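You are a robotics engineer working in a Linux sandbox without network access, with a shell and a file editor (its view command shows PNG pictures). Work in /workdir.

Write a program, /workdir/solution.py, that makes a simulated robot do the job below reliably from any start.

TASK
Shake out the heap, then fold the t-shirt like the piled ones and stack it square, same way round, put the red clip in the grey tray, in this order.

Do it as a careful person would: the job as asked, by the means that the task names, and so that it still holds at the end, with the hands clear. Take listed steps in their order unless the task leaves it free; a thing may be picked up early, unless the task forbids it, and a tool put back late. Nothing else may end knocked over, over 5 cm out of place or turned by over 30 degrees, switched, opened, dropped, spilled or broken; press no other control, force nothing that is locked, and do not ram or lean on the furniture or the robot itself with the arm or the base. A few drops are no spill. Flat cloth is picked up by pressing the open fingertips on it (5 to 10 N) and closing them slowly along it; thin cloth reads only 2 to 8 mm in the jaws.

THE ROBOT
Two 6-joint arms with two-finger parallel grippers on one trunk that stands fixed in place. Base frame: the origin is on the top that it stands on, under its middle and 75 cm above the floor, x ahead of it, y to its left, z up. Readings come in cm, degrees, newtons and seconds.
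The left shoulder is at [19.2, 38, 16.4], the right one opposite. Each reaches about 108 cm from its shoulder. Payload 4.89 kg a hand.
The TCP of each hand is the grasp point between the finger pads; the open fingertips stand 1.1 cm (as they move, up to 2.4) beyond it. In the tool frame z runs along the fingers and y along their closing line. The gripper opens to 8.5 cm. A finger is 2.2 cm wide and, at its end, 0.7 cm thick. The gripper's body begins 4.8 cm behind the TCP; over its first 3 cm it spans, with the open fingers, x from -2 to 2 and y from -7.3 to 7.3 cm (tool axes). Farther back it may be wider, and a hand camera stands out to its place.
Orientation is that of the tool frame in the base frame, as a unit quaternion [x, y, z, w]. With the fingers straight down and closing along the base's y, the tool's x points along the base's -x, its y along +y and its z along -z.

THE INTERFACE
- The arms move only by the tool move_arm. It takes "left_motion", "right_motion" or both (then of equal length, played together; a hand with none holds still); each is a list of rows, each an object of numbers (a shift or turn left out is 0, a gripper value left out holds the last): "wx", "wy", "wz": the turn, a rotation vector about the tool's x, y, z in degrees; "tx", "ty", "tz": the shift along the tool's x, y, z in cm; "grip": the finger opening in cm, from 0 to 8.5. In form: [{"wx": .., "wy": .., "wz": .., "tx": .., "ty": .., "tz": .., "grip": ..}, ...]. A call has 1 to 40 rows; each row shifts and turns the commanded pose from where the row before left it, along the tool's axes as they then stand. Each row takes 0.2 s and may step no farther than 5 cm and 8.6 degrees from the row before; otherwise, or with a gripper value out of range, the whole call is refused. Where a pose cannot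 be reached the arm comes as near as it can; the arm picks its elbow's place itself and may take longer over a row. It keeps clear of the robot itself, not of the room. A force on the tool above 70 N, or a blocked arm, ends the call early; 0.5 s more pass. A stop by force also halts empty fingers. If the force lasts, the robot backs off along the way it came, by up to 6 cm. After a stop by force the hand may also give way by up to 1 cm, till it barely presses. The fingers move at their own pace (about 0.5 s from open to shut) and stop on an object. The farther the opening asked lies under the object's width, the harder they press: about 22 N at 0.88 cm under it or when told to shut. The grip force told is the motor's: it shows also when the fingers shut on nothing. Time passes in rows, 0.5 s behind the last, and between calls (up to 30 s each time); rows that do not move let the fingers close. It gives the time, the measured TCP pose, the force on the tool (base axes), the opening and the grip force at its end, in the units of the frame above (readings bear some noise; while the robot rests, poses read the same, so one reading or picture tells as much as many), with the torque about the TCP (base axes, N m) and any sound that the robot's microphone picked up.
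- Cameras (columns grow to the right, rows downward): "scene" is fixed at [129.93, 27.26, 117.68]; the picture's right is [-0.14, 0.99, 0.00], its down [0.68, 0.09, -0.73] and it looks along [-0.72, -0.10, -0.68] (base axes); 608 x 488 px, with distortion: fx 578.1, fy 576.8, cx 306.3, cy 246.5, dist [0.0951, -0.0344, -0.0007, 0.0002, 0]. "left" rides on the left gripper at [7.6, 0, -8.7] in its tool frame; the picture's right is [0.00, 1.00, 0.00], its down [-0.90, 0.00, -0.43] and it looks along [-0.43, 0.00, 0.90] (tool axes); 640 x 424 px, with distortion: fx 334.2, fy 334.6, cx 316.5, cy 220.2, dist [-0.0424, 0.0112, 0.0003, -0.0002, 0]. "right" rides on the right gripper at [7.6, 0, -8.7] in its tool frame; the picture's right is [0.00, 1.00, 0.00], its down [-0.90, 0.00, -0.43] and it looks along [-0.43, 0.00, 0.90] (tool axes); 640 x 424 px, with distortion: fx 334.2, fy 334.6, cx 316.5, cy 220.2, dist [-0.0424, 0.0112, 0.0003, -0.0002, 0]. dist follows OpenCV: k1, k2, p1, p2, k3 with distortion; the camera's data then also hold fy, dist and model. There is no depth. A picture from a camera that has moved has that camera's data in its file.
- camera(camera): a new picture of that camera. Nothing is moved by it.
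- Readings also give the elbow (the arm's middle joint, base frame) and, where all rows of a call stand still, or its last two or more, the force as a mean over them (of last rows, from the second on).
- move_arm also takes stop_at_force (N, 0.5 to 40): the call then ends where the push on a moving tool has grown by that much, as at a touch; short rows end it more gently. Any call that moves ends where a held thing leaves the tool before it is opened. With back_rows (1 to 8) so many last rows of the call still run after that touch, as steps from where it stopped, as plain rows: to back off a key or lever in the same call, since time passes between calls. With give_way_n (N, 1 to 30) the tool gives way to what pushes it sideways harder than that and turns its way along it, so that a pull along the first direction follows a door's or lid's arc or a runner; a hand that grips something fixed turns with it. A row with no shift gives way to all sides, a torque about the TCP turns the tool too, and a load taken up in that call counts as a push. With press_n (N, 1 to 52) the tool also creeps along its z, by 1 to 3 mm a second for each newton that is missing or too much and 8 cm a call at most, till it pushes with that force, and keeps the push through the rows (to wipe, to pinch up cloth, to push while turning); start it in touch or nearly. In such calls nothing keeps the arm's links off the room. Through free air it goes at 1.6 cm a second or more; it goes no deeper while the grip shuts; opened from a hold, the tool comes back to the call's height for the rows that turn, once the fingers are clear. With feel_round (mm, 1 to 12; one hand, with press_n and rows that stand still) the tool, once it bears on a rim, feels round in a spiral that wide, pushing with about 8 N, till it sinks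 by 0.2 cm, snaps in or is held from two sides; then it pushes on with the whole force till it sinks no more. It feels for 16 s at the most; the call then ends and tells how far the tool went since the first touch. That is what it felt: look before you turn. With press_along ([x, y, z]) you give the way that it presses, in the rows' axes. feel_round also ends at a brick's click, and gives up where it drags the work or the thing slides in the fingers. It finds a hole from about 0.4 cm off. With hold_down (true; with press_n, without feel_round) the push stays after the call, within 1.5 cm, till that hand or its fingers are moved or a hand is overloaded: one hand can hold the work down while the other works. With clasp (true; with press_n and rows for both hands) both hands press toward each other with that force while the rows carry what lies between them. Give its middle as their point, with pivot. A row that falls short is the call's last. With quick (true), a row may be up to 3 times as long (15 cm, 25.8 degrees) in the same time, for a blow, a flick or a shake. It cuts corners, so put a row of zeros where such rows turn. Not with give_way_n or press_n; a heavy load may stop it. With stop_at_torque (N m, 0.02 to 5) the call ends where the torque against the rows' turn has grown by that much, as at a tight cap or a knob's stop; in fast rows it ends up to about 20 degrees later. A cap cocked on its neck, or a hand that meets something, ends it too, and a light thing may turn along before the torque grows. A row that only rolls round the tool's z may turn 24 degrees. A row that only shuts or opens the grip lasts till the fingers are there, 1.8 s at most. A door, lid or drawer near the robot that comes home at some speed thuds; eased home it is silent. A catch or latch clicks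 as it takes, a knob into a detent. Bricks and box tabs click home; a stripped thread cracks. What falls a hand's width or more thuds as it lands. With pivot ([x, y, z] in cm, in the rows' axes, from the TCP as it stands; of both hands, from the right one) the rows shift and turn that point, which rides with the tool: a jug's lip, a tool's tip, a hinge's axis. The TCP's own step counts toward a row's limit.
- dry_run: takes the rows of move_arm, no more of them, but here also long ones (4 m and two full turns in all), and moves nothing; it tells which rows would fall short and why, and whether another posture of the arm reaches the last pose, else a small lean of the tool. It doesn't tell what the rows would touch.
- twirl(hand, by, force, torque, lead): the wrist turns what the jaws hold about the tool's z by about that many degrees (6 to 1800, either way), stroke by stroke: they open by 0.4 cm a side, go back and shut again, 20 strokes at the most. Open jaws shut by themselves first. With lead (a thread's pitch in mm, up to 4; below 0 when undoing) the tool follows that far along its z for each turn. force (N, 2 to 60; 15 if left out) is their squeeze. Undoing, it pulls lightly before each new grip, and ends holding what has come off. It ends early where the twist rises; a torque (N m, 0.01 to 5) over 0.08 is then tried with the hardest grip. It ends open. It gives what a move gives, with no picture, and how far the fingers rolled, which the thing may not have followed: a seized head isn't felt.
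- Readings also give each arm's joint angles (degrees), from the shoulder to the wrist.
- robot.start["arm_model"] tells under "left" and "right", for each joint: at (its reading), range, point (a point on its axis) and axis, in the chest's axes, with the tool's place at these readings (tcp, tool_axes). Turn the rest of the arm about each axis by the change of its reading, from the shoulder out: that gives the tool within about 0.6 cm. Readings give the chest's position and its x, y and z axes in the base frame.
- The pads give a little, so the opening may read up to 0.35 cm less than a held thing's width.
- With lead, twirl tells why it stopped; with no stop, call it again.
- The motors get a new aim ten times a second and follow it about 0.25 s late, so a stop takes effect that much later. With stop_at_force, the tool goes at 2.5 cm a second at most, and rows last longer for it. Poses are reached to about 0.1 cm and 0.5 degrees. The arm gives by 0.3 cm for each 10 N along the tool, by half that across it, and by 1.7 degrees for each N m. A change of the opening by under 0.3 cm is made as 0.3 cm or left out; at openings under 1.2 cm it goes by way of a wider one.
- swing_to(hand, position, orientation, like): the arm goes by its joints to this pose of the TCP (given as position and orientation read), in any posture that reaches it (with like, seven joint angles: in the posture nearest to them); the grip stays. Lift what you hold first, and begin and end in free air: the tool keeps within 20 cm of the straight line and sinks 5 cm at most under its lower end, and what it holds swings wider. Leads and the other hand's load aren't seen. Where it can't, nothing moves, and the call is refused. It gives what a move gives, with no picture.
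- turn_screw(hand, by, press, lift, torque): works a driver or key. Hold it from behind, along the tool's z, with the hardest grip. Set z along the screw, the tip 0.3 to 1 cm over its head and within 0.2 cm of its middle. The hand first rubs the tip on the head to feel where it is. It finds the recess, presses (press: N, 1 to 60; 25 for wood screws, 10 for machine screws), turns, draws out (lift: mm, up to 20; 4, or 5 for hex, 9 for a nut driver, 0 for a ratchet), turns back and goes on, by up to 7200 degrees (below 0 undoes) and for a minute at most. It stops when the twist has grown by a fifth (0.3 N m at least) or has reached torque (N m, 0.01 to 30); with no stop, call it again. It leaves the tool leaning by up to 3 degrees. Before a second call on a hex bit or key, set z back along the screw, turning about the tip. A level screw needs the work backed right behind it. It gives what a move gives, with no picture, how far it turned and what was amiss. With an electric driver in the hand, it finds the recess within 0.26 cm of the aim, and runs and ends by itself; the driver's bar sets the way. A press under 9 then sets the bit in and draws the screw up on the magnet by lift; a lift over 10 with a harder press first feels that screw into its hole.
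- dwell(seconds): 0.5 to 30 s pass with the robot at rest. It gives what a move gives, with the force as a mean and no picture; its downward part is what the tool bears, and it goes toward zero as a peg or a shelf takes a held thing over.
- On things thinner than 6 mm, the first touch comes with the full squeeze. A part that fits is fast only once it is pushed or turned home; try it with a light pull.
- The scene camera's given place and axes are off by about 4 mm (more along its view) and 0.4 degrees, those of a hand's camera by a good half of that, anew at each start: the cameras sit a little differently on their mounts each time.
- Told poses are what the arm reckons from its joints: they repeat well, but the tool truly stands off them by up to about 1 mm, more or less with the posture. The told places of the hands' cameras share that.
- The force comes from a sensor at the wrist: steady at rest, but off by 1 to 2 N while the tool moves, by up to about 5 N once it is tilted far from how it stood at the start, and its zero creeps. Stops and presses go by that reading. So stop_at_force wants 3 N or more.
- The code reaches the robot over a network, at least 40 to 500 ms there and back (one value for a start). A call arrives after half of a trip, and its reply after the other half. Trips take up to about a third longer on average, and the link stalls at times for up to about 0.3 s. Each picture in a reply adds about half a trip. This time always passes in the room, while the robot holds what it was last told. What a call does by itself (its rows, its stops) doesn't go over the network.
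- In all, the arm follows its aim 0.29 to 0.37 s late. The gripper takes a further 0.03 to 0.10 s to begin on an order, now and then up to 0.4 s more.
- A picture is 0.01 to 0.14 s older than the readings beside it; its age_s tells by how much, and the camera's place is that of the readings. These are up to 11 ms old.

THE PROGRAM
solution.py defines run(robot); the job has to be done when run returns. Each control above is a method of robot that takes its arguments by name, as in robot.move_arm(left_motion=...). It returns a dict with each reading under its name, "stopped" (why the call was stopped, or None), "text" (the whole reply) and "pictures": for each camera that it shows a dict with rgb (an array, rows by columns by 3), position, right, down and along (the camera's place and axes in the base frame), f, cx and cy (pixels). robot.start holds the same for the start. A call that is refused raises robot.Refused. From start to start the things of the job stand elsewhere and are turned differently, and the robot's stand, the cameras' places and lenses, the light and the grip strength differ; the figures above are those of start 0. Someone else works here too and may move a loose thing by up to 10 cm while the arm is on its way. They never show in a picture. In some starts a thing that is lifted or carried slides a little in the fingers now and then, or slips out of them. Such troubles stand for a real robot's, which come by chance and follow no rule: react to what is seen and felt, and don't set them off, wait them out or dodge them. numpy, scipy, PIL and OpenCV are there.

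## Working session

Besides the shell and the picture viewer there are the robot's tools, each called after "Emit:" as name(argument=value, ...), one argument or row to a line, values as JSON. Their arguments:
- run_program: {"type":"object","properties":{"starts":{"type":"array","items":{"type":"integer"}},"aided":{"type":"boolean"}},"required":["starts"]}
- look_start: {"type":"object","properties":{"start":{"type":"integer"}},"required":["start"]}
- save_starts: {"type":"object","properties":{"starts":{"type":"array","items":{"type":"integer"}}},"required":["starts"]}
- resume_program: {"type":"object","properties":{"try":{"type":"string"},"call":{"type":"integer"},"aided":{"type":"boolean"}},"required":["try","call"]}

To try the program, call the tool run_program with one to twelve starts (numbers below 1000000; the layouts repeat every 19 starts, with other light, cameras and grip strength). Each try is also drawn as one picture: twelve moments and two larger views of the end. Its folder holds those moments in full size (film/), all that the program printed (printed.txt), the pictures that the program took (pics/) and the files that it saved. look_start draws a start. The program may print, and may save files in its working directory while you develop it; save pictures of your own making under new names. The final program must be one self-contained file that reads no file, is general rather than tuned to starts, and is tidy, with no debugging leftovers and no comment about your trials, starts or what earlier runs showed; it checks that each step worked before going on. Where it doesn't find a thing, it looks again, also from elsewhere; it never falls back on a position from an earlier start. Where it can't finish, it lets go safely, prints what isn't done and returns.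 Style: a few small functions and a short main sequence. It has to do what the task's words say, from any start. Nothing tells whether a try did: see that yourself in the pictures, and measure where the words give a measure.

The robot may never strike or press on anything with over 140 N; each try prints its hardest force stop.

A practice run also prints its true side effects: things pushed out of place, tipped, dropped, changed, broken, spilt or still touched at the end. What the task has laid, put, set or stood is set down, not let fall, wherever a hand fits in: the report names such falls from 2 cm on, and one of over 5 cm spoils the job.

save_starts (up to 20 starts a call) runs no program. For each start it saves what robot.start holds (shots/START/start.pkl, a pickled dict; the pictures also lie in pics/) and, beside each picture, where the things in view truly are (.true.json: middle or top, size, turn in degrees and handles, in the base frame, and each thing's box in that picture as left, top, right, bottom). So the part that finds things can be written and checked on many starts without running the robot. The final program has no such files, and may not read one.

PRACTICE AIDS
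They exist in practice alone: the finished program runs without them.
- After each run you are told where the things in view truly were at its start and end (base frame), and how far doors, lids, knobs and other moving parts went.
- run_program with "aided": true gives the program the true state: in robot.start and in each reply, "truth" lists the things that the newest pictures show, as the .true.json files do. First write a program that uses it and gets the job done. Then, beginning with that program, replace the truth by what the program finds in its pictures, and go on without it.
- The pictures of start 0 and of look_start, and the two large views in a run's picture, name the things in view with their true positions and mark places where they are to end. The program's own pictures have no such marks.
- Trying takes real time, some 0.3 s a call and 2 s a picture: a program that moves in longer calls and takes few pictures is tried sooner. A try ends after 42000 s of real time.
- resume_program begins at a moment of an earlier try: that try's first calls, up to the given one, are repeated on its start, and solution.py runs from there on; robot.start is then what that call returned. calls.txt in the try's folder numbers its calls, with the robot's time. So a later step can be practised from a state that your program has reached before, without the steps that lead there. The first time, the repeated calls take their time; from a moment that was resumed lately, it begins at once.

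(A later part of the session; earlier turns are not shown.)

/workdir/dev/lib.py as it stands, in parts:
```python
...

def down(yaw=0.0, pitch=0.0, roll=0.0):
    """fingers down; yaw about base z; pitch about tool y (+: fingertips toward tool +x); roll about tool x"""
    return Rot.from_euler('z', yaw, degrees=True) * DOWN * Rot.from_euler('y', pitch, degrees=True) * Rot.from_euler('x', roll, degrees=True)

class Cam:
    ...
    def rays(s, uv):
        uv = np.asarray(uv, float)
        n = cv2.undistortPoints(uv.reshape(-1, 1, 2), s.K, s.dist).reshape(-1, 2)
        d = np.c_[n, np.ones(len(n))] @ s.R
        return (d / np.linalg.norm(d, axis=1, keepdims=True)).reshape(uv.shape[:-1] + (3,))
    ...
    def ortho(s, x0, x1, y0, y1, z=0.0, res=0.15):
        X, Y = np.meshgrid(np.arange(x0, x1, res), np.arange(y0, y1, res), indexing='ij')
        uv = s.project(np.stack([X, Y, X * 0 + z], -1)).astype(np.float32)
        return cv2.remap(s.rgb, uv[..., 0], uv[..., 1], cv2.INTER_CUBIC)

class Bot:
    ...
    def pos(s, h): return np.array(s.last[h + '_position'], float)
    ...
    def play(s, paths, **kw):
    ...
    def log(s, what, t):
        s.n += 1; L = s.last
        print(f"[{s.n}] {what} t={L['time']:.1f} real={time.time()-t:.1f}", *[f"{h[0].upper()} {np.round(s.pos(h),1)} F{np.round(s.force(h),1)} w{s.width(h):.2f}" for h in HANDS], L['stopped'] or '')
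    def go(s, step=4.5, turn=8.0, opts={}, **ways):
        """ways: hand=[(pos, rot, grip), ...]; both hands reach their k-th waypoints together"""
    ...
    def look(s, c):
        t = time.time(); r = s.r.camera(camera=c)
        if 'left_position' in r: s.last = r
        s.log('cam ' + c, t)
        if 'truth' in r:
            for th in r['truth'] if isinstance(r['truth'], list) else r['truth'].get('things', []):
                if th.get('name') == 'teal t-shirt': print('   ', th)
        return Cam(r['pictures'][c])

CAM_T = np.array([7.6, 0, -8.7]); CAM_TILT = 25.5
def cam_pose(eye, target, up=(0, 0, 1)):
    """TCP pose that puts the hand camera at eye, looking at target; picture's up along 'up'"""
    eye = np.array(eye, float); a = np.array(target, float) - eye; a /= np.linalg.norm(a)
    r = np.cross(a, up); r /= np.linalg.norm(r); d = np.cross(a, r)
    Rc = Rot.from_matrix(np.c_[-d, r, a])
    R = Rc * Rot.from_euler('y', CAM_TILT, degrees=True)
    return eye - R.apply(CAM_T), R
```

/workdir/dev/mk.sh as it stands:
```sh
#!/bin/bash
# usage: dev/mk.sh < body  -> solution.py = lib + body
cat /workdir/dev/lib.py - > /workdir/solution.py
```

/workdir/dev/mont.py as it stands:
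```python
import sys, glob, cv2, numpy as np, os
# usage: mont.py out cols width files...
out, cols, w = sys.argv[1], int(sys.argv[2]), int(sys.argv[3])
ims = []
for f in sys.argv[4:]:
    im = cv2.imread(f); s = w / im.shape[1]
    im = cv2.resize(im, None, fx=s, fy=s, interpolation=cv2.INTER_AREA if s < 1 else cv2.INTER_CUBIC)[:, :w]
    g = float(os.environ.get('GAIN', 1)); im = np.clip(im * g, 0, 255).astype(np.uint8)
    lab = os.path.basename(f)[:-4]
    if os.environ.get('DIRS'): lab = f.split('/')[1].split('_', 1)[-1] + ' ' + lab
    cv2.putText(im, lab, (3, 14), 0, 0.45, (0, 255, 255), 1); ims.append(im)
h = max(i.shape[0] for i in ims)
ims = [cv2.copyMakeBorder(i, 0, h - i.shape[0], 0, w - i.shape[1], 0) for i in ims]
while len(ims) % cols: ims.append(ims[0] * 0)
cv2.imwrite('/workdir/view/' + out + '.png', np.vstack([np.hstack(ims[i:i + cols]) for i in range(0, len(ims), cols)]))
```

```bash
cd /workdir; python3 - <<'EOF'
s=open('dev/lib.py').read()
s=s.replace("""        print(f"[{s.n}] {what}""","""        say(f"[{s.n}] {what}""").replace("L['stopped'] or '')","(L['stopped'] or '')[:150])").replace("print('   ', th)","say('   ', {k: th[k] for k in ('own_corners', 'neck', 'lies_open', 'top_z', 'centre')})")
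s=s.replace("def down(","""def say(*a):
    with open('log.txt', 'a') as f: print(*a, file=f)

def tip(w): return float(np.interp(w, [0, 2, 3, 4, 5, 7, 8.5], [2.47, 2.48, 2.42, 2.3, 2.14, 1.68, 1.13]))

def lean(R, toward, deg):
    \"\"\"lean the tool so that the fingers point toward the horizontal direction\"\"\"
    d = np.array([toward[0], toward[1], 0.0]); d /= np.linalg.norm(d)
    return Rot.from_rotvec(np.cross([0, 0, -1], d) * np.radians(deg)) * R

def down(""",1)
open('dev/lib.py','w').write(s)
EOF
dev/mk.sh <<'EOF'
def run(robot):
    b = Bot(robot)
    b.go(left=((45, 35, 15), down(0), 4), right=((45, -45, 15), down(0), 4))
    def dry(h, p, R):
        rows = b.rows(h, [((40, p[1], 12), R, None), (p, R, None)])
        return robot.dry_run(**{h + '_motion': rows})['text']
    base = np.array([6, 42.])
    for name, yaw, tl in (('v0', 0, 0), ('v90', 90, 0), ('v-90', -90, 0), ('t0', 0, 25), ('t90', 90, 25),('t-90', -90, 25), ('T0', 0, 40)):
        say(name)
        for x in (8, 14, 20, 26):
            line = ''
            for y in range(0, 55, 6):
                R = down(yaw)
                if tl: R = lean(R, base - (x, y), tl)
                t = dry('left', (x, y, 2.3), R)
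                line += ' .' if 'every row' in t else ' B' if 'body' in t else ' ?'
                if line[-1] == '?': say('      ', x, y, t)
            say(x, line)
    b.go(left=((35, 62, 35), down(0), 4))
    for name, yaw, tl in (('R v0', 0, 0), ('R v90', 90, 0),('R v-90', -90, 0)):
        say(name)
        for x in (8, 14, 20, 32):
            line = ''
            for y in range(-18, 55, 8):
                t = dry('right', (x, y, 2.3), down(yaw))
                line += ' .' if 'every row' in t else ' B' if 'body' in t else ' ?'
                if line[-1] == '?' and yaw == 0: say('      ', x, y, t)
            say(x, line)
EOF
```

```text
(no output)
```

Emit:
run_program(
  starts=[0],
  aided=true,
)

```text
start 0: the program ran to its end; ended at 62 s after 402 calls; force stops 0; side effects: none; picture: runs/005_start0/film.png
truly, at the start (base frame, cm): teal t-shirt middle [26.9, 10.1, 3.7], its own corners (two of the hem, then the upper outer ends) [[18.9, 10.1, 0.2], [26.3, 11.3, 0.1], [31.8, 0.7, 0.1], [21.5, 18.3, 0.1]], the middle of its top edge [35.2, 8.8, 0.5], 19% lying open; red clip middle [30.9, 50.8, 1.6], turned 156.0 degrees; grey tray top [21.2, 44.1, 1.0], turned 95.0 degrees; washcloth middle [17.0, 59.8, 2.2], its own corners [[18.1, 64.6, 0.3], [10.9, 55.8, 0.3], [20.4, 57.7, 3.9], [26.3, 66.8, 0.3]], 28% lying open; clip tray middle [21.2, 44.1, 2.0], turned 95.0 degrees; returns board middle [26.4, 44.5, 0.3], turned 95.0 degrees; folded teal t-shirt middle [31.0, -25.0, 3.7], turned 88.0 degrees; folded teal t-shirt middle [31.2, -24.0, 1.6], turned 86.0 degrees; stock board middle [31.8, -24.6, 0.3], turned 87.0 degrees
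truly, at the end (base frame, cm): teal t-shirt middle [26.9, 10.1, 3.7], its own corners (two of the hem, then the upper outer ends) [[18.9, 10.1, 0.2], [26.3, 11.3, 0.1], [31.8, 0.7, 0.1], [21.5, 18.3, 0.1]], the middle of its top edge [35.2, 8.8, 0.5], 19% lying open; red clip middle [30.9, 50.8, 1.6], turned 156.0 degrees; grey tray top [21.2, 44.1, 1.0], turned 95.0 degrees; folded teal t-shirt middle [31.0, -25.0, 3.7], turned 88.0 degrees; folded teal t-shirt middle [31.2, -24.0, 1.6], turned 86.0 degrees; stock board middle [31.8, -24.6, 0.3], turned 87.0 degrees; left drawer of the table middle [30.2, -26.0, -9.5], slid to 0.0 (shut 0.0, open 31.0); washcloth middle [17.0, 59.8, 2.2], its own corners [[18.1, 64.6, 0.3], [10.9, 55.8, 0.3], [20.4, 57.7, 3.9], [26.3, 66.8, 0.3]], 28% lying open; returns board middle [26.4, 44.5, 0.3], turned 95.0 degrees; clip tray middle [21.2, 44.1, 2.0], turned 95.0 degrees; order board middle [28.0, -45.5, -25.5], turned 90.0 degrees
truly, parts that move: right drawer of the table slides from 0 (shut) to 310 (open) mm: 0 at the start, 0 to 0 on the way, 0 at the end; left drawer of the table slides from 0 (shut) to 310 (open) mm: 0 at the start, 0 to 0 on the way, 0 at the end
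```

```bash
cd /workdir; cut -c1-220 runs/005_start0/log.txt
```

```text
[1] move t=2.7 real=1.6 L [45. 35. 15.] F[0.  0.  0.5] w4.05 R [ 45. -45.  15.] F[0.5 0.9 0.1] w4.01 
v0
8  B . . B B B B B B B
14  . . . . B B B B B B
20  . . . . B B B B B B
26  . . . . . B B B B B
v90
8  B . . B B B B B B B
14  . . . . B B B B B B
20  . . . . B B B B B B
26  . . . . . B B B B B
v-90
8  B . . B B B B B B B
14  . . . . B B B B B B
20  . . . . B B B B B B
26  . . . . . B B B B B
t0
8  . B . . . B B B B B
14  . . . . . B B B B .
20  . . . . . . B . . .
26  . . . . . . . . . .
t90
8  B B . . . B B B B B
14  . . . . . . B B B B
20  . . . . . . . . . .
26  . . . . . . . . . .
t-90
       8 54 left hand would fall short: row 2 (row 2: joint 6 at its end (1 is at the shoulder); short by 11.6 cm and 0.0 degrees; another posture of the arm reaches the last pose)
8  B B . . . B B B B ?
14  . . . . . . B B B .
20  . . . . . . . . . .
26  . . . . . . . . . .
T0
       8 0 left hand would fall short: row 2 (row 2: the arm would meet the other arm; short by 5.8 cm and 0.0 degrees; no clear posture reaches the last pose from here; it does with the tool turned by [-15.0, 0.0, 0.0] 
8  ? B . . . B B B B B
14  . . . . . . B B B .
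20  . . . . . . . . . .
26  . . . . . . . . . .
[2] move t=45.0 real=1.6 L [35. 62. 35.] F[-0.1 -0.2  0. ] w4.05 R [ 45. -45.  15.] F[ 0.5  0.6 -0.1] w4.01 
R v0
       8 22 right hand would fall short: row 2 (row 2: the arm would meet the other arm; short by 17.0 cm and 0.0 degrees; another posture of the arm reaches the last pose)
       8 30 right hand would fall short: row 2 (row 2: the arm would meet the other arm; short by 27.9 cm and 0.0 degrees; no clear posture reaches the last pose from here)
       8 38 right hand would fall short: row 2 (row 2: the arm would meet the other arm; short by 27.3 cm and 0.0 degrees; no clear posture reaches the last pose from here)
       8 46 right hand would fall short: row 1, 2 (row 1: joint 3 at its end (1 is at the shoulder); short by 4.4 cm and 0.0 degrees; no clear posture reaches the last pose from here)
       8 54 right hand would fall short: row 1, 2 (row 1: joint 3 at its end (1 is at the shoulder); short by 12.6 cm and 0.0 degrees; no clear posture reaches the last pose from here)
8  B . B . . ? ? ? ? ?
       14 22 right hand would fall short: row 2 (row 2: the arm would meet the other arm; short by 10.4 cm and 0.0 degrees; no clear posture reaches the last pose from here; it does with the tool turned by [11.0, 11.0, 0
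       14 30 right hand would fall short: row 2 (row 2: the arm would meet the other arm; short by 22.1 cm and 0.0 degrees; no clear posture reaches the last pose from here)
       14 38 right hand would fall short: row 2 (row 2: the arm would meet the other arm; short by 21.7 cm and 0.0 degrees; no clear posture reaches the last pose from here)
       14 46 right hand would fall short: row 1, 2 (row 1: joint 3 at its end (1 is at the shoulder); short by 4.4 cm and 0.0 degrees; no clear posture reaches the last pose from here)
       14 54 right hand would fall short: row 1, 2 (row 1: joint 3 at its end (1 is at the shoulder); short by 12.6 cm and 0.0 degrees; no clear posture reaches the last pose from here)
14  . . . . . ? ? ? ? ?
       20 22 right hand would fall short: row 2 (row 2: the arm would meet the other arm; short by 3.3 cm and 0.0 degrees; no clear posture reaches the last pose from here; it does with the tool turned by [0.0, 15.0, 0.0
       20 30 right hand would fall short: row 2 (row 2: the arm would meet the other arm; short by 16.4 cm and 0.0 degrees; no clear posture reaches the last pose from here)
       20 38 right hand would fall short: row 2 (row 2: the arm would meet the other arm; short by 16.1 cm and 0.0 degrees; no clear posture reaches the last pose from here)
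       20 46 right hand would fall short: row 1, 2 (row 1: joint 3 at its end (1 is at the shoulder); short by 4.4 cm and 0.0 degrees; no clear posture reaches the last pose from here)
       20 54 right hand would fall short: row 1, 2 (row 1: joint 3 at its end (1 is at the shoulder); short by 12.6 cm and 0.0 degrees; no clear posture reaches the last pose from here)
20  . . . . . ? ? ? ? ?
       32 30 right hand would fall short: row 2 (row 2: the arm would meet the other arm; short by 4.3 cm and 0.0 degrees; no clear posture reaches the last pose from here; it does with the tool turned by [0.0, 15.0, 0.0
       32 38 right hand would fall short: row 2 (row 2: the arm would meet the other arm; short by 5.2 cm and 0.0 degrees; no clear posture reaches the last pose from here; it does with the tool turned by [21.0, 21.0, 0.
       32 46 right hand would fall short: row 1, 2 (row 1: joint 3 at its end (1 is at the shoulder); short by 4.4 cm and 0.0 degrees; no clear posture reaches the last pose from here; it does with the tool turned by [21
       32 54 right hand would fall short: row 1, 2 (row 1: joint 3 at its end (1 is at the shoulder); short by 12.6 cm and 0.0 degrees; no clear posture reaches the last pose from here)
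32  . . . . . . ? ? ? ?
R v90
8  B . B . . ? ? ? ? ?
14  . . . . . ? ? ? ? ?
20  . . . . . ? ? ? ? ?
32  . . . . . . . . ? ?
R v-90
8  B . B . . ? ? ? ? ?
14  . . . . . ? ? ? ? ?
20  . . . . . ? ? ? ? ?
32  . . . . . . . . ? ?
```

```bash
cd /workdir; cat >> dev/lib.py <<'EOF'

def teal(rgb):
    f = cv2.GaussianBlur(rgb.astype(np.float32), (0, 0), 0.8); r, g, b = f[..., 0], f[..., 1], f[..., 2]
    return ((g - r) > 0.2 * (g + r) + 2) & (b < 1.22 * g + 2) & (b > 0.6 * g)

RES = 0.2; X0, X1, Y0, Y1 = -10, 60, -55, 85
def top_mask(cam, z=0.3):
    return teal(cam.ortho(X0, X1, Y0, Y1, z, RES))
def cells(mask):
    return np.argwhere(mask) * RES + (X0, Y0)
def blob_near(mask, p):
    n, lab, st, _ = cv2.connectedComponentsWithStats(mask.astype(np.uint8))
    c = [(np.linalg.norm(cells(lab == i) - p[:2], axis=1).min(), i) for i in range(1, n) if st[i, 4] * RES**2 > 20]
    return lab == min(c)[1]
def above(x, y, z, yaw=0):
    R = down(yaw, CAM_TILT); return np.array([x, y, z]) - R.apply(CAM_T), R
def truth(r, name='teal t-shirt'):
    return [t for t in r['truth'] if t['name'] == name and 'centre' in t]

def pinch(b, w=4.0, dz=0.05, n=5, **at):
    """at: hand=((x, y), R)"""
    b.go(**{h: [((*p, 8), R, w), ((*p, 4.2), R, w), ((*p, tip(w) + dz), R, w)] for h, (p, R) in at.items()})
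    ws = np.linspace(w, 0, n + 1)[1:]
    b.play({h: [((*p, tip(v) + dz + 0.02 * (i % 2)), R, v) for i, v in enumerate(ws)] for h, (p, R) in at.items()})
EOF
dev/mk.sh <<'EOF'
def run(robot):
    b = Bot(robot)
    c = truth(robot.start)[0]['centre']; yc = 10
    b.go(left=[((38, b.pos('left')[1] - 5, 31), down(0)), ((c[0], c[1], 20), down(0), 4), ((c[0], c[1], 8), down(0))], right=((42, -35, 35), down(0)))
    b.go(left=((c[0], c[1], 7.9), down(0), 0))
    obs = cam_pose((36, -32, 42), (34, 10, 25))
    b.go(left=[((c[0], c[1], 45), down(0)), ((34, yc - 5, 64), down(0))], right=[((42, -35, 35), down(0)), obs])
    cam = b.look('right')
    m = teal(cam.rgb); v, u = np.nonzero(m); k = v.argmax()
    d = cam.rays(np.array([[u[k], v[k]]]))[0]; H = b.pos('left')
    zt = cam.pos[2] + d[2] * np.linalg.norm(H[:2] - cam.pos[:2]) / np.linalg.norm(d[:2])
    L = H[2] - zt; say('L', L)
    b.go(left=[((34, yc - 5, L + 1), down(0)), ((34, yc + 22, max(L - 20, 10)), down(0))], right=[obs, above(32, yc - 8, 35)])
    cam = b.look('right')
    P = cells(blob_near(top_mask(cam), np.array([34, yc + 10])))
    t = P[P[:, 1] < P[:, 1].min() + 0.6].mean(0); near = P[np.linalg.norm(P - t, axis=1) < 3].mean(0)
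    say('tip', t, near)
    pinch(b, right=(near, down(90)))
    b.go(right=[((*near, 20), down(90)), ((34, yc - 2, 45), down(90))], left=[(b.pos('left'),), ((34, yc + 22, 25),)])
    b.look('right')
    b.go(right=((34, yc + 8, 66), down(90)), left=((38, yc + 32, 35), down(0), 6))
    b.look('scene')
    L = 52
    b.go(right=[((34, yc + 8, L + 1), down(90)), ((34, yc - 20, L - 22), down(90))], left=[((38, yc + 32, 35), down(0), 6), above(32, yc + 10, 35)])
    cam = b.look('left'); b.look('scene')
EOF
```

```text
(no output)
```

Emit:
run_program(
  starts=[0,1,4],
  aided=true,
)

```text
start 0: the program ran to its end; ended at 34 s after 15 calls; force stops 0; side effects: returned tee is still touched; picture: runs/006_start0/film.png
truly, at the start (base frame, cm): teal t-shirt middle [26.9, 10.1, 3.7], its own corners (two of the hem, then the upper outer ends) [[18.9, 10.1, 0.2], [26.3, 11.3, 0.1], [31.8, 0.7, 0.1], [21.5, 18.3, 0.1]], the middle of its top edge [35.2, 8.8, 0.5], 19% lying open; red clip middle [30.9, 50.8, 1.6], turned 156.0 degrees; grey tray top [21.2, 44.1, 1.0], turned 95.0 degrees; washcloth middle [17.0, 59.8, 2.2], its own corners [[18.1, 64.6, 0.3], [10.9, 55.8, 0.3], [20.4, 57.7, 3.9], [26.3, 66.8, 0.3]], 28% lying open; clip tray middle [21.2, 44.1, 2.0], turned 95.0 degrees; returns board middle [26.4, 44.5, 0.3], turned 95.0 degrees; folded teal t-shirt middle [31.0, -25.0, 3.7], turned 88.0 degrees; folded teal t-shirt middle [31.2, -24.0, 1.6], turned 86.0 degrees; stock board middle [31.8, -24.6, 0.3], turned 87.0 degrees
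truly, at the end (base frame, cm): teal t-shirt middle [33.9, -0.9, 9.2], its own corners (two of the hem, then the upper outer ends) [[29.4, 5.2, 0.2], [34.2, 3.2, 4.4], [34.2, -11.0, 26.7], [32.8, 17.0, 0.6]], the middle of its top edge [38.1, -6.3, 5.6], 19% lying open; red clip middle [30.9, 50.8, 1.6], turned 156.0 degrees; grey tray top [21.2, 44.1, 1.0], turned 95.0 degrees; folded teal t-shirt middle [31.0, -25.0, 3.7], turned 88.0 degrees; folded teal t-shirt middle [31.2, -24.0, 1.6], turned 86.0 degrees; stock board middle [31.8, -24.6, 0.3], turned 87.0 degrees; returns board middle [26.4, 44.5, 0.3], turned 95.0 degrees; clip tray middle [21.2, 44.1, 2.0], turned 95.0 degrees; right drawer of the table middle [30.2, 34.0, -9.5], slid to 0.0 (shut 0.0, open 31.0); left drawer of the table middle [30.2, -26.0, -9.5], slid to 0.0 (shut 0.0, open 31.0)
truly, parts that move: right drawer of the table slides from 0 (shut) to 310 (open) mm: 0 at the start, 0 to 0 on the way, 0 at the end; brown mailer right front ear turns from 90 (shut) to 0 (open) degrees: -0 at the start, -0 to -0 on the way, -0 at the end; left drawer of the table slides from 0 (shut) to 310 (open) mm: 0 at the start, 0 to 0 on the way, 0 at the end; brown mailer front wall turns from 90 (shut) to 0 (open) degrees: 0 at the start, 0 to 0 on the way, 0 at the end; brown mailer left front ear turns from 90 (shut) to 0 (open) degrees: -0 at the start, -0 to -0 on the way, -0 at the end

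start 1: the program ran to its end; ended at 36 s after 15 calls; force stops 0; side effects: returned tee is still touched; picture: runs/006_start1/film.png
truly, at the start (base frame, cm): teal t-shirt middle [26.1, 9.9, 3.7], its own corners (two of the hem, then the upper outer ends) [[34.1, 9.9, 0.2], [26.7, 8.7, 0.1], [21.2, 19.3, 0.1], [31.5, 1.7, 0.1]], the middle of its top edge [17.8, 11.2, 0.5], 19% lying open; red clip middle [35.5, 38.1, 1.6], turned -30.0 degrees; grey tray top [25.9, 42.6, 1.0], turned 89.0 degrees; returns board middle [31.1, 42.5, 0.3], turned 89.0 degrees; clip tray middle [25.9, 42.6, 2.0], turned 89.0 degrees; washcloth middle [17.0, 59.8, 2.2], its own corners [[18.1, 64.6, 0.3], [10.9, 55.8, 0.3], [20.4, 57.7, 3.9], [26.3, 66.8, 0.3]], 28% lying open; folded teal t-shirt middle [32.1, -26.7, 3.7], turned 84.0 degrees; folded teal t-shirt middle [32.3, -25.3, 1.6], turned 82.0 degrees
truly, at the end (base frame, cm): teal t-shirt middle [33.1, -1.1, 9.3], its own corners (two of the hem, then the upper outer ends) [[40.3, 2.2, 1.3], [37.9, 9.2, 0.2], [30.1, 1.9, 0.1], [35.3, -13.7, 22.0]], the middle of its top edge [33.9, -11.5, 13.7], 23% lying open; red clip middle [35.5, 38.1, 1.6], turned -30.0 degrees; grey tray top [25.9, 42.6, 1.0], turned 89.0 degrees; folded teal t-shirt middle [32.1, -26.7, 3.7], turned 84.0 degrees; returns board middle [31.1, 42.5, 0.3], turned 89.0 degrees; clip tray middle [25.9, 42.6, 2.0], turned 89.0 degrees; folded teal t-shirt middle [32.3, -25.3, 1.6], turned 82.0 degrees; stock board middle [32.8, -26.3, 0.3], turned 83.0 degrees

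start 4: the program ran to its end; ended at 29 s after 15 calls; force stops 0; side effects: none; picture: runs/006_start4/film.png
truly, at the start (base frame, cm): teal t-shirt middle [37.8, 67.1, 3.7], its own corners (two of the hem, then the upper outer ends) [[37.3, 75.0, 0.2], [38.9, 67.8, 0.1], [28.8, 61.6, 0.1], [45.7, 73.1, 0.2]], the middle of its top edge [37.1, 58.7, 0.5], 19% lying open; red clip middle [36.5, 50.5, 1.6], turned 0.0 degrees; grey tray top [24.8, 44.6, 1.0], turned -17.0 degrees; washcloth middle [12.0, 64.8, 2.2], its own corners [[13.1, 69.6, 0.3], [5.9, 60.8, 0.3], [15.4, 62.7, 3.9], [21.3, 71.8, 0.3]], 28% lying open; clip tray middle [24.8, 44.6, 2.0], turned -17.0 degrees; returns board middle [27.0, 47.2, 0.3], turned 101.0 degrees; folded teal t-shirt middle [26.3, -20.9, 3.7], turned 103.0 degrees; folded teal t-shirt middle [26.1, -20.7, 1.6], turned 101.0 degrees; stock board middle [26.9, -20.3, 0.3], turned 102.0 degrees
truly, at the end (base frame, cm): teal t-shirt middle [35.1, 31.6, 3.3], its own corners (two of the hem, then the upper outer ends) [[32.5, 34.7, 0.1], [28.7, 29.0, 0.1], [37.0, 26.3, 0.1], [42.2, 32.9, 0.3]], the middle of its top edge [43.7, 31.1, 0.2], 19% lying open; red clip middle [36.5, 50.5, 1.6], turned 0.0 degrees; grey tray top [24.8, 44.6, 1.0], turned -17.0 degrees; folded teal t-shirt middle [26.3, -20.9, 3.7], turned 103.0 degrees; folded teal t-shirt middle [26.1, -20.7, 1.6], turned 101.0 degrees; stock board middle [26.9, -20.3, 0.3], turned 102.0 degrees; clip tray middle [24.8, 44.6, 2.0], turned -17.0 degrees; returns board middle [27.0, 47.2, 0.3], turned 101.0 degrees; right drawer of the table middle [25.2, 39.0, -9.5], slid to 0.0 (shut 0.0, open 31.0); left drawer of the table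 middle [25.2, -21.0, -9.5], slid to 0.0 (shut 0.0, open 31.0)
truly, parts that move: right drawer of the table slides from 0 (shut) to 310 (open) mm: 0 at the start, 0 to 0 on the way, 0 at the end; left drawer of the table slides from 0 (shut) to 310 (open) mm: 0 at the start, 0 to 0 on the way, 0 at the end; brown mailer right front ear turns from 90 (shut) to 0 (open) degrees: -0 at the start, -0 to -0 on the way, -0 at the end; brown mailer front wall turns from 90 (shut) to 0 (open) degrees: 0 at the start, 0 to 0 on the way, 0 at the end
```

```bash
cd /workdir; for s in 0 1 4; do echo == $s; cut -c1-230 runs/006_start$s/log.txt; ls -l --time-style=full-iso runs/006_start$s/pics/*.png | awk '{print $7,$9}' | sed -n '1p;$p'; done; DIRS=1 GAIN=1.4 python3 dev/mont.py a 4 480 $(for s in 0 1 4; do ls runs/006_start$s/pics/*.png | tail -6 | sed -n '1p;2p;4p;5p'; done)
```

```text
== 0
[1] move t=4.2 real=2.5 L [33.3 34.3 25.1] F[ 0.1 -0.7  0.3] w4.05 R [ 42. -35.  35.] F[ 0.7  0.1 -0.1] w8.53 stopped in row 15 (left hand): the arm was blocked; the commanded pose is now the measured one
[2] move t=6.4 real=5.9 L [26.9 10.   7.9] F[ 1.2 -0.6  0.5] w0.00 R [ 42. -35.  35.] F[ 0.6  0.2 -0.1] w8.53 
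[3] move t=12.2 real=16.4 L [33.9  5.3 64.1] F[ 0.4 -0.4 -0.2] w0.00 R [ 35.6 -22.8  35. ] F[ 0.8  0.9 -2.1] w8.53 
[4] cam right t=12.2 real=1.0 L [33.9  5.3 64.1] F[ 0.4 -0.4 -0.2] w0.00 R [ 35.6 -22.8  35. ] F[ 0.8  0.9 -2.1] w8.53 
    {'own_corners': [[18.9, 10.1, 0.2], [26.3, 11.2, 0.1], [31.8, 0.7, 0.1], [21.5, 18.4, 0.1]], 'neck': [35.3, 8.8, 0.5], 'lies_open': 0.21, 'top_z': 10.2, 'centre': [26.3, 9.1, 3.1]}
L 70.79581299058148
[5] move t=13.5 real=0.9 L [33.8  5.2 66.6] F[ 0.3 -0.9  0. ] w0.00 R [ 35.5 -22.8  34.9] F[ 1.4  0.6 -1.7] w8.53 
[6] cam right t=13.5 real=0.6 L [33.8  5.2 66.6] F[ 0.3 -0.9  0. ] w0.00 R [ 35.5 -22.8  34.9] F[ 1.4  0.6 -1.7] w8.53 
    {'own_corners': [[18.9, 10.1, 0.2], [26.3, 11.2, 0.1], [31.8, 0.7, 0.1], [21.5, 18.4, 0.1]], 'neck': [35.3, 8.8, 0.5], 'lies_open': 0.21, 'top_z': 10.2, 'centre': [26.3, 9.1, 3.1]}
tip [32.14736842  0.05263158] [32.05020921  1.55899582]
[7] move t=20.5 real=17.6 L [33.8  5.3 66.6] F[ 0.4 -0.8  0.1] w0.00 R [32.   1.7  2.8] F[-1.7 -0.2 12.7] w4.25 
[8] move t=23.7 real=36.4 L [33.8  5.3 66.6] F[ 0.5 -0.8  0. ] w0.00 R [32.1  1.6  2.8] F[-3.9 -1.3 23.3] w0.44 
[9] move t=27.7 real=42.3 L [34.3 31.9 25. ] F[ 0.6 -0.5  0. ] w0.00 R [34.1  8.5 44.1] F[ 0.2 -0.1 -0.9] w0.44 
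[10] cam right t=27.7 real=2.1 L [34.3 31.9 25. ] F[ 0.6 -0.5  0. ] w0.00 R [34.1  8.5 44.1] F[ 0.2 -0.1 -0.9] w0.44 
    {'own_corners': [[31.9, 8.8, 0.2], [33.7, 16.3, 15.4], [34.2, 7.5, 40.9], [32.2, 17.6, 0.5]], 'neck': [38.2, 6.7, 19.9], 'lies_open': 0.11, 'top_z': 43.2, 'centre': [33.5, 11.7, 20.0]}
[11] move t=29.7 real=16.0 L [36.7 38.6 31.7] F[ 0.3 -0.8  0. ] w6.09 R [34.  13.7 56.1] F[ 0.2  0.  -0.5] w0.44 
[12] cam scene t=29.7 real=1.6 L [36.7 38.6 31.7] F[ 0.3 -0.8  0. ] w6.09 R [34.  13.7 56.1] F[ 0.2  0.  -0.5] w0.44 
    {'own_corners': [[31.2, 11.4, 11.7], [33.5, 19.9, 27.1], [34.1, 12.7, 52.9], [32.5, 21.2, 11.1]], 'neck': [37.9, 10.5, 32.3], 'lies_open': 0.11, 'top_z': 55.2, 'centre': [33.2, 15.5, 32.0]}
[13] move t=33.1 real=27.6 L [35.  20.  23.8] F[1.3 0.  0.8] w6.09 R [ 34.1 -10.1  29.9] F[-0.8  0.  -0.1] w0.44 
[14] cam left t=33.1 real=1.8 L [35.  20.  23.8] F[1.3 0.  0.8] w6.09 R [ 34.1 -10.1  29.9] F[-0.8  0.  -0.1] w0.44 
    {'own_corners': [[29.4, 5.2, 0.2], [34.2, 3.2, 4.4], [34.2, -11.0, 26.7], [32.8, 17.0, 0.6]], 'neck': [38.3, -6.3, 5.6], 'lies_open': 0.19, 'top_z': 29.0, 'centre': [33.9, -0.9, 9.2]}
[15] cam scene t=33.1 real=2.5 L [35.  20.  23.8] F[1.3 0.  0.8] w6.09 R [ 34.1 -10.1  29.9] F[-0.8  0.  -0.1] w0.44 
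    {'own_corners': [[29.4, 5.2, 0.2], [34.2, 3.2, 4.4], [34.2, -11.0, 26.7], [32.8, 17.0, 0.6]], 'neck': [38.1, -6.3, 5.6], 'lies_open': 0.19, 'top_z': 29.0, 'centre': [33.9, -0.9, 9.2]}
00:00:00.000000000 runs/006_start0/pics/000_left.png
00:00:00.000000000 runs/006_start0/pics/019_scene.png
== 1
[1] move t=4.6 real=6.7 L [26.   9.9  8. ] F[0.2 0.3 0.6] w4.03 R [ 42. -35.  35.] F[-0.2  0.6 -0.2] w8.53 
[2] move t=6.2 real=15.4 L [26.1  9.9  7.8] F[0.2 0.1 0.4] w0.47 R [ 42. -35.  35.] F[-0.1  0.7 -0.5] w8.53 
[3] move t=11.9 real=48.1 L [34.   5.1 64. ] F[ 0.   0.4 -0.8] w0.47 R [ 35.6 -22.8  34.9] F[ 0.1 -0.8  6. ] w8.53 
[4] cam right t=11.9 real=1.4 L [34.   5.1 64. ] F[ 0.   0.4 -0.8] w0.47 R [ 35.6 -22.8  34.9] F[ 0.1 -0.8  6. ] w8.53 
    {'own_corners': [[37.6, 9.1, 40.7], [36.4, 6.1, 49.5], [26.0, 4.3, 39.8], [41.7, 3.0, 37.9]], 'neck': [34.4, 2.4, 42.3], 'lies_open': 0.13, 'top_z': 63.8, 'centre': [34.8, 4.8, 50.9]}
L 26.052921759050356
[5] move t=17.4 real=47.0 L [34.1 31.7  9.9] F[ 0.  -0.3  0. ] w0.47 R [35.   2.1 24. ] F[0.3 0.5 0.8] w8.53 
[6] cam right t=17.4 real=1.5 L [34.1 31.7  9.9] F[ 0.  -0.3  0. ] w0.47 R [35.   2.1 24. ] F[0.3 0.5 0.8] w8.53 
    {'own_corners': [[37.7, 18.4, 0.4], [36.6, 22.6, 3.0], [26.0, 12.1, 0.3], [44.6, 13.7, 0.1]], 'neck': [34.1, 13.2, 1.7], 'lies_open': 0.27, 'top_z': 9.9, 'centre': [34.9, 22.5, 3.2]}
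tip [37.16756757 11.11891892] [37.26514286 12.37314286]
[7] move t=21.2 real=32.3 L [34.1 31.8  9.9] F[ 0.  -0.8  0.2] w0.47 R [37.2 12.4  2.6] F[-0.9 -0.8  9.1] w4.03 
[8] move t=28.1 real=74.5 L [34.1 31.8  9.9] F[-0.1 -0.7  0.2] w0.47 R [37.3 12.5  2.8] F[-2.5 -0.9 15.2] w0.81 
[9] move t=30.9 real=25.7 L [34.1 31.7 25.5] F[ -0.7 -11.9   9.5] w0.47 R [33.9  8.4 44.2] F[  0.8  11.7 -11. ] w0.39 
[10] cam right t=30.9 real=1.1 L [34.1 31.7 25.5] F[ -0.7 -11.9   9.5] w0.47 R [33.9  8.4 44.2] F[  0.8  11.7 -11. ] w0.39 
    {'own_corners': [[37.2, 16.9, 9.0], [33.0, 24.2, 14.4], [32.6, 19.1, 4.9], [35.2, 5.3, 36.2]], 'neck': [33.7, 9.7, 28.6], 'lies_open': 0.11, 'top_z': 43.9, 'centre': [33.9, 21.3, 23.2]}
[11] move t=32.7 real=12.9 L [36.6 38.6 31.8] F[-1.4 -7.6  8.7] w6.29 R [34.  13.6 56.1] F[ 1.7  7.3 -9.7] w0.39 
[12] cam scene t=32.7 real=0.9 L [36.6 38.6 31.8] F[-1.4 -7.6  8.7] w6.29 R [34.  13.6 56.1] F[ 1.7  7.3 -9.7] w0.39 
    {'own_corners': [[38.4, 18.2, 19.9], [40.6, 26.5, 9.0], [32.1, 19.8, 16.0], [36.0, 10.4, 48.0]], 'neck': [32.1, 11.7, 40.4], 'lies_open': 0.15, 'top_z': 55.8, 'centre': [35.6, 21.3, 32.0]}
[13] move t=36.0 real=19.6 L [35.1 20.3 23.3] F[-2.2  0.7 -2. ] w6.03 R [ 34.  -10.2  30.1] F[ 0.1  0.4 -0.5] w0.39 
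[14] cam left t=36.0 real=0.9 L [35.1 20.3 23.3] F[-2.2  0.7 -2. ] w6.03 R [ 34.  -10.2  30.1] F[ 0.1  0.4 -0.5] w0.39 
    {'own_corners': [[40.4, 2.2, 1.3], [37.9, 9.2, 0.2], [30.1, 1.9, 0.1], [35.3, -13.7, 22.0]], 'neck': [34.0, -11.4, 13.7], 'lies_open': 0.23, 'top_z': 29.8, 'centre': [33.2, -1.1, 9.3]}
[15] cam scene t=36.0 real=1.1 L [35.1 20.3 23.3] F[-2.2  0.7 -2. ] w6.03 R [ 34.  -10.2  30.1] F[ 0.1  0.4 -0.5] w0.39 
    {'own_corners': [[40.3, 2.2, 1.3], [37.9, 9.2, 0.2], [30.1, 1.9, 0.1], [35.3, -13.7, 22.0]], 'neck': [33.9, -11.5, 13.7], 'lies_open': 0.23, 'top_z': 29.8, 'centre': [33.1, -1.1, 9.3]}
00:00:00.000000000 runs/006_start1/pics/000_left.png
00:00:00.000000000 runs/006_start1/pics/019_scene.png
== 4
[1] move t=3.6 real=6.5 L [37.8 67.2  8. ] F[-0.3  0.2  1.1] w4.05 R [ 42. -35.  35.] F[0.  0.  0.4] w8.52 
[2] move t=4.5 real=7.5 L [37.7 67.1  7.9] F[0.  0.  0.2] w0.69 R [ 42. -35.  35.] F[0.1 0.2 0.4] w8.52 
[3] move t=10.3 real=43.6 L [34.   5.2 64.2] F[ 0.   0.4 -0.7] w0.45 R [ 35.6 -22.9  34.9] F[ 2.1 -2.  -0.9] w8.52 
[4] cam right t=10.3 real=1.4 L [34.   5.2 64.2] F[ 0.   0.4 -0.7] w0.45 R [ 35.6 -22.9  34.9] F[ 2.1 -2.  -0.9] w8.52 
    {'own_corners': [[31.3, 11.4, 42.0], [35.3, 7.2, 50.5], [30.1, 2.3, 43.1], [40.4, 11.7, 36.1]], 'neck': [38.1, 2.5, 43.3], 'lies_open': 0.13, 'top_z': 63.8, 'centre': [34.0, 6.3, 51.6]}
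L 26.828492043710305
[5] move t=15.6 real=44.1 L [34.2 32.  10. ] F[ 0.  -0.3 -0.5] w0.45 R [35.2  2.1 24.1] F[ 1.7 -1.   0.5] w8.52 
[6] cam right t=15.6 real=1.2 L [34.2 32.  10. ] F[ 0.  -0.3 -0.5] w0.45 R [35.2  2.1 24.1] F[ 1.7 -1.   0.5] w8.52 
    {'own_corners': [[32.2, 16.8, 0.2], [37.1, 24.8, 1.7], [31.7, 15.0, 1.5], [41.2, 14.2, 0.1]], 'neck': [40.6, 16.4, 3.1], 'lies_open': 0.21, 'top_z': 9.7, 'centre': [34.8, 24.4, 3.1]}
tip [36.14782609 14.63478261] [35.54046512 16.06883721]
[7] move t=19.2 real=32.7 L [34.2 31.9 10.1] F[-0.2 -0.4 -0.5] w0.45 R [35.6 16.1  2.8] F[ 0.9 -1.8 11.5] w4.08 
[8] move t=21.6 real=29.9 L [34.2 31.9 10.1] F[ 0.  -0.5 -0.6] w0.45 R [35.7 16.2  3. ] F[ 4.5 -0.4 19. ] w0.75 
[9] move t=24.3 real=29.5 L [33.9 32.1 24.8] F[ 0.1  0.2 -0.8] w0.39 R [34.4  8.3 44. ] F[ 0.2  0.4 -0.3] w0.00 stopped in row 10 (right hand): the held thing left the tool; the commanded pose is now the measured one
[10] cam right t=24.3 real=0.9 L [33.9 32.1 24.8] F[ 0.1  0.2 -0.8] w0.39 R [34.4  8.3 44. ] F[ 0.2  0.4 -0.3] w0.00 stopped in row 10 (right hand): the held thing left the tool; the commanded pose is now the measured one
    {'own_corners': [[32.3, 36.1, 0.5], [28.8, 31.2, 4.9], [37.9, 26.3, 0.1], [42.2, 33.0, 0.8]], 'neck': [45.1, 33.7, 4.6], 'lies_open': 0.13, 'top_z': 24.1, 'centre': [34.9, 32.4, 10.3]}
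[11] move t=26.1 real=10.3 L [36.6 38.7 31.6] F[-0.2  0.2 -0.3] w6.00 R [34.1 13.6 56. ] F[-0.3  0.6  0.5] w0.00 
[12] cam scene t=26.1 real=0.9 L [36.6 38.7 31.6] F[-0.2  0.2 -0.3] w6.00 R [34.1 13.6 56. ] F[-0.3  0.6  0.5] w0.00 
    {'own_corners': [[32.5, 34.7, 0.1], [28.7, 29.0, 0.1], [37.0, 26.3, 0.1], [42.2, 32.9, 0.3]], 'neck': [43.7, 31.1, 0.2], 'lies_open': 0.19, 'top_z': 10.9, 'centre': [35.1, 31.6, 3.3]}
[13] move t=29.3 real=4.0 L [35.1 20.  23.8] F[-0.3  0.2 -0.6] w6.00 R [ 34.  -10.   29.9] F[0.1 0.1 0.1] w0.00 
[14] cam left t=29.3 real=0.6 L [35.1 20.  23.8] F[-0.3  0.2 -0.6] w6.00 R [ 34.  -10.   29.9] F[0.1 0.1 0.1] w0.00 
    {'own_corners': [[32.5, 34.7, 0.1], [28.7, 29.0, 0.1], [37.0, 26.3, 0.1], [42.2, 32.9, 0.3]], 'neck': [43.7, 31.1, 0.2], 'lies_open': 0.19, 'top_z': 10.9, 'centre': [35.1, 31.6, 3.3]}
[15] cam scene t=29.3 real=0.5 L [35.1 20.  23.8] F[-0.3  0.2 -0.6] w6.00 R [ 34.  -10.   29.9] F[0.1 0.1 0.1] w0.00 
    {'own_corners': [[32.5, 34.7, 0.1], [28.7, 29.0, 0.1], [37.0, 26.3, 0.1], [42.2, 32.9, 0.3]], 'neck': [43.7, 31.1, 0.2], 'lies_open': 0.19, 'top_z': 10.9, 'centre': [35.1, 31.6, 3.3]}
00:00:00.000000000 runs/006_start4/pics/000_left.png
00:00:00.000000000 runs/006_start4/pics/018_scene.png
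```

View /workdir/view/a.png

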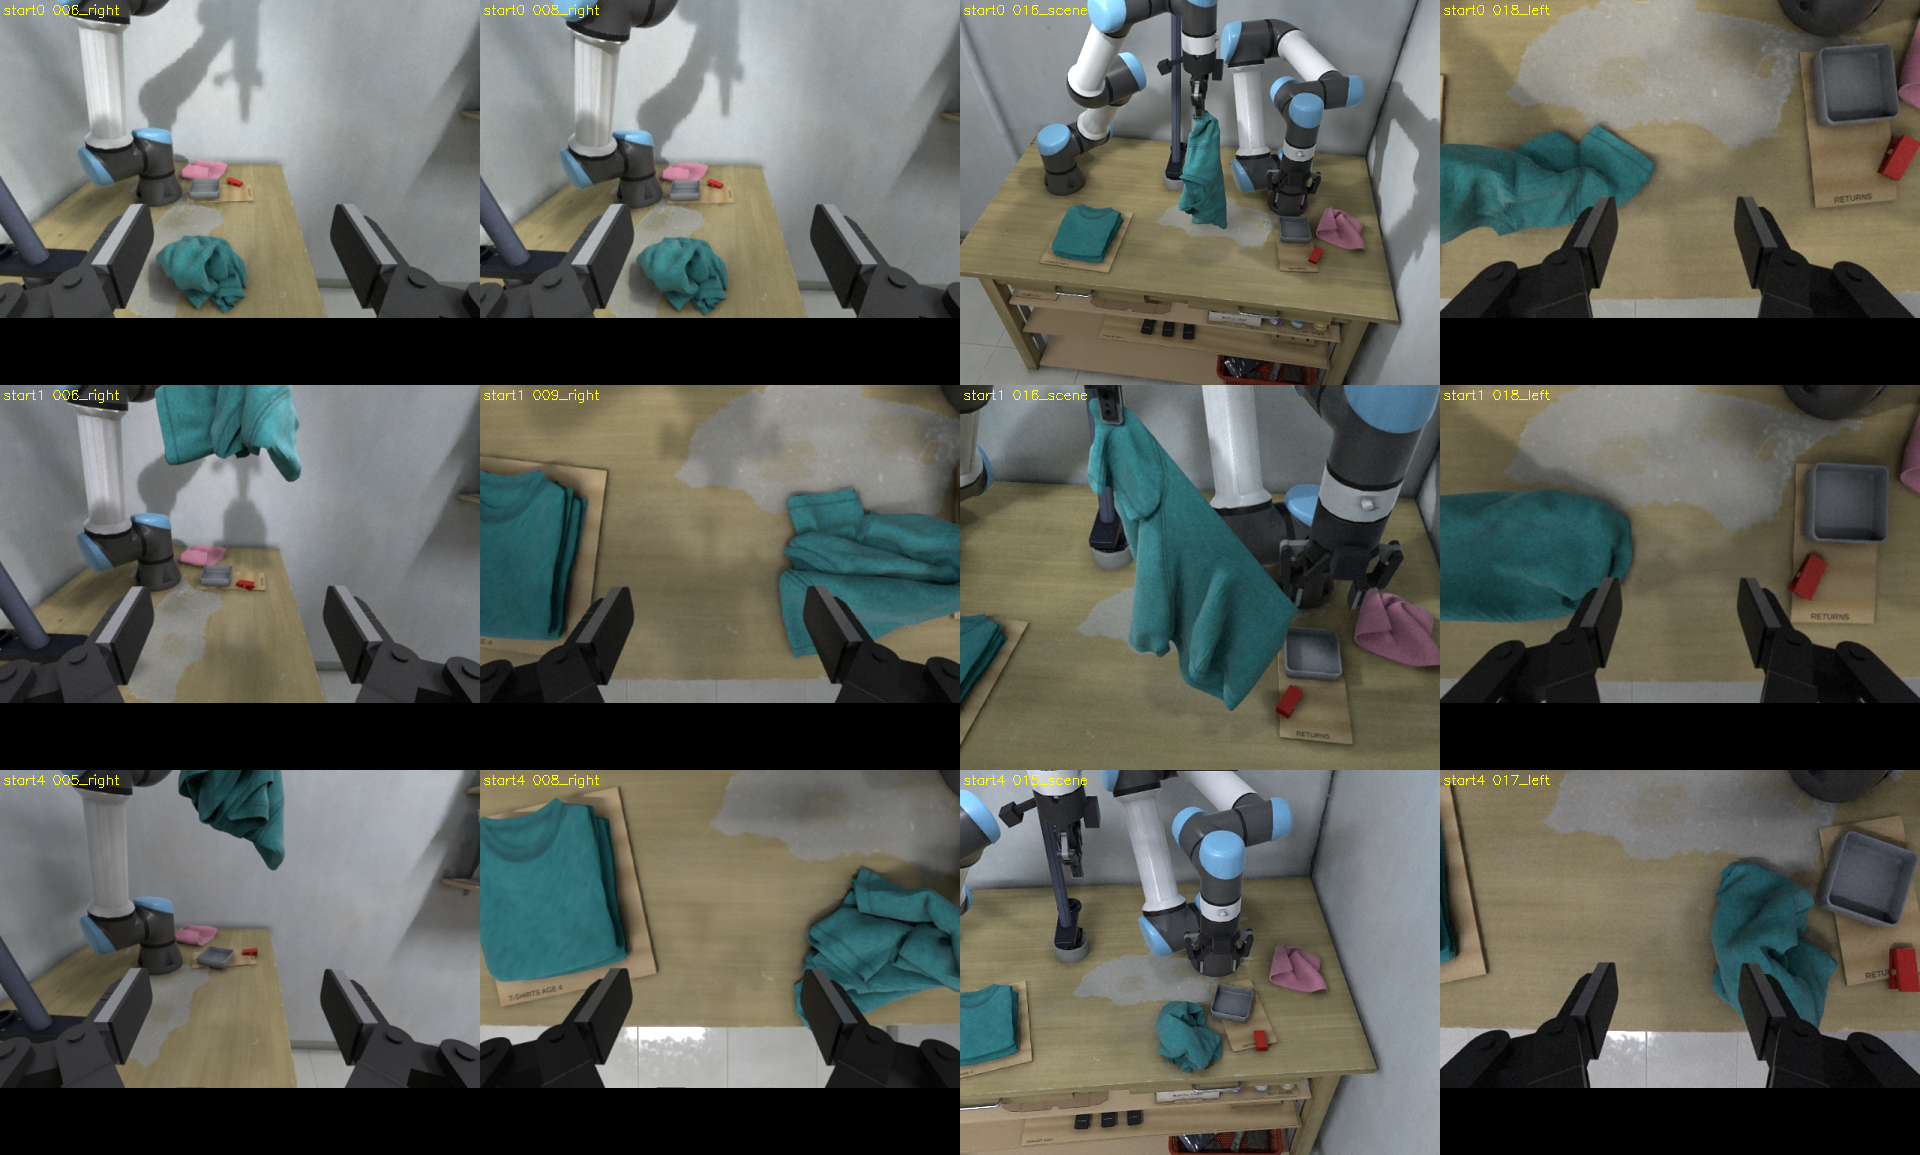

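```bash
cd /workdir; cat > dev/t1.py <<'EOF'
import sys; sys.path.insert(0,'dev')
from lib import *
ims=[]
for i in (0,4,7,12):
    s=pickle.load(open(f'shots/{i}/start.pkl','rb')); c=Cam(s['pictures']['scene'])
    im=np.clip(c.ortho(-40,60,-80,100,0,0.2)*1.4,0,255).astype(np.uint8)[...,::-1].copy()
    for x in range(-40,60,10): cv2.line(im,(0,int((x+40)/0.2)),(900,int((x+40)/0.2)),(0,0,255) if x==0 else (90,90,90),1); cv2.putText(im,str(x),(2,int((x+40)/0.2)+12),0,.4,(0,255,255))
    for y in range(-80,100,10): cv2.line(im,(int((y+80)/0.2),0),(int((y+80)/0.2),500),(0,0,255) if y==0 else (90,90,90),1); cv2.putText(im,str(y),(int((y+80)/0.2)+2,495),0,.4,(0,255,255))
    ims.append(im)
cv2.imwrite('view/a.png',np.vstack([np.hstack(ims[:2]),np.hstack(ims[2:])]))
EOF
python3 dev/t1.py
```

```text
(no output)
```

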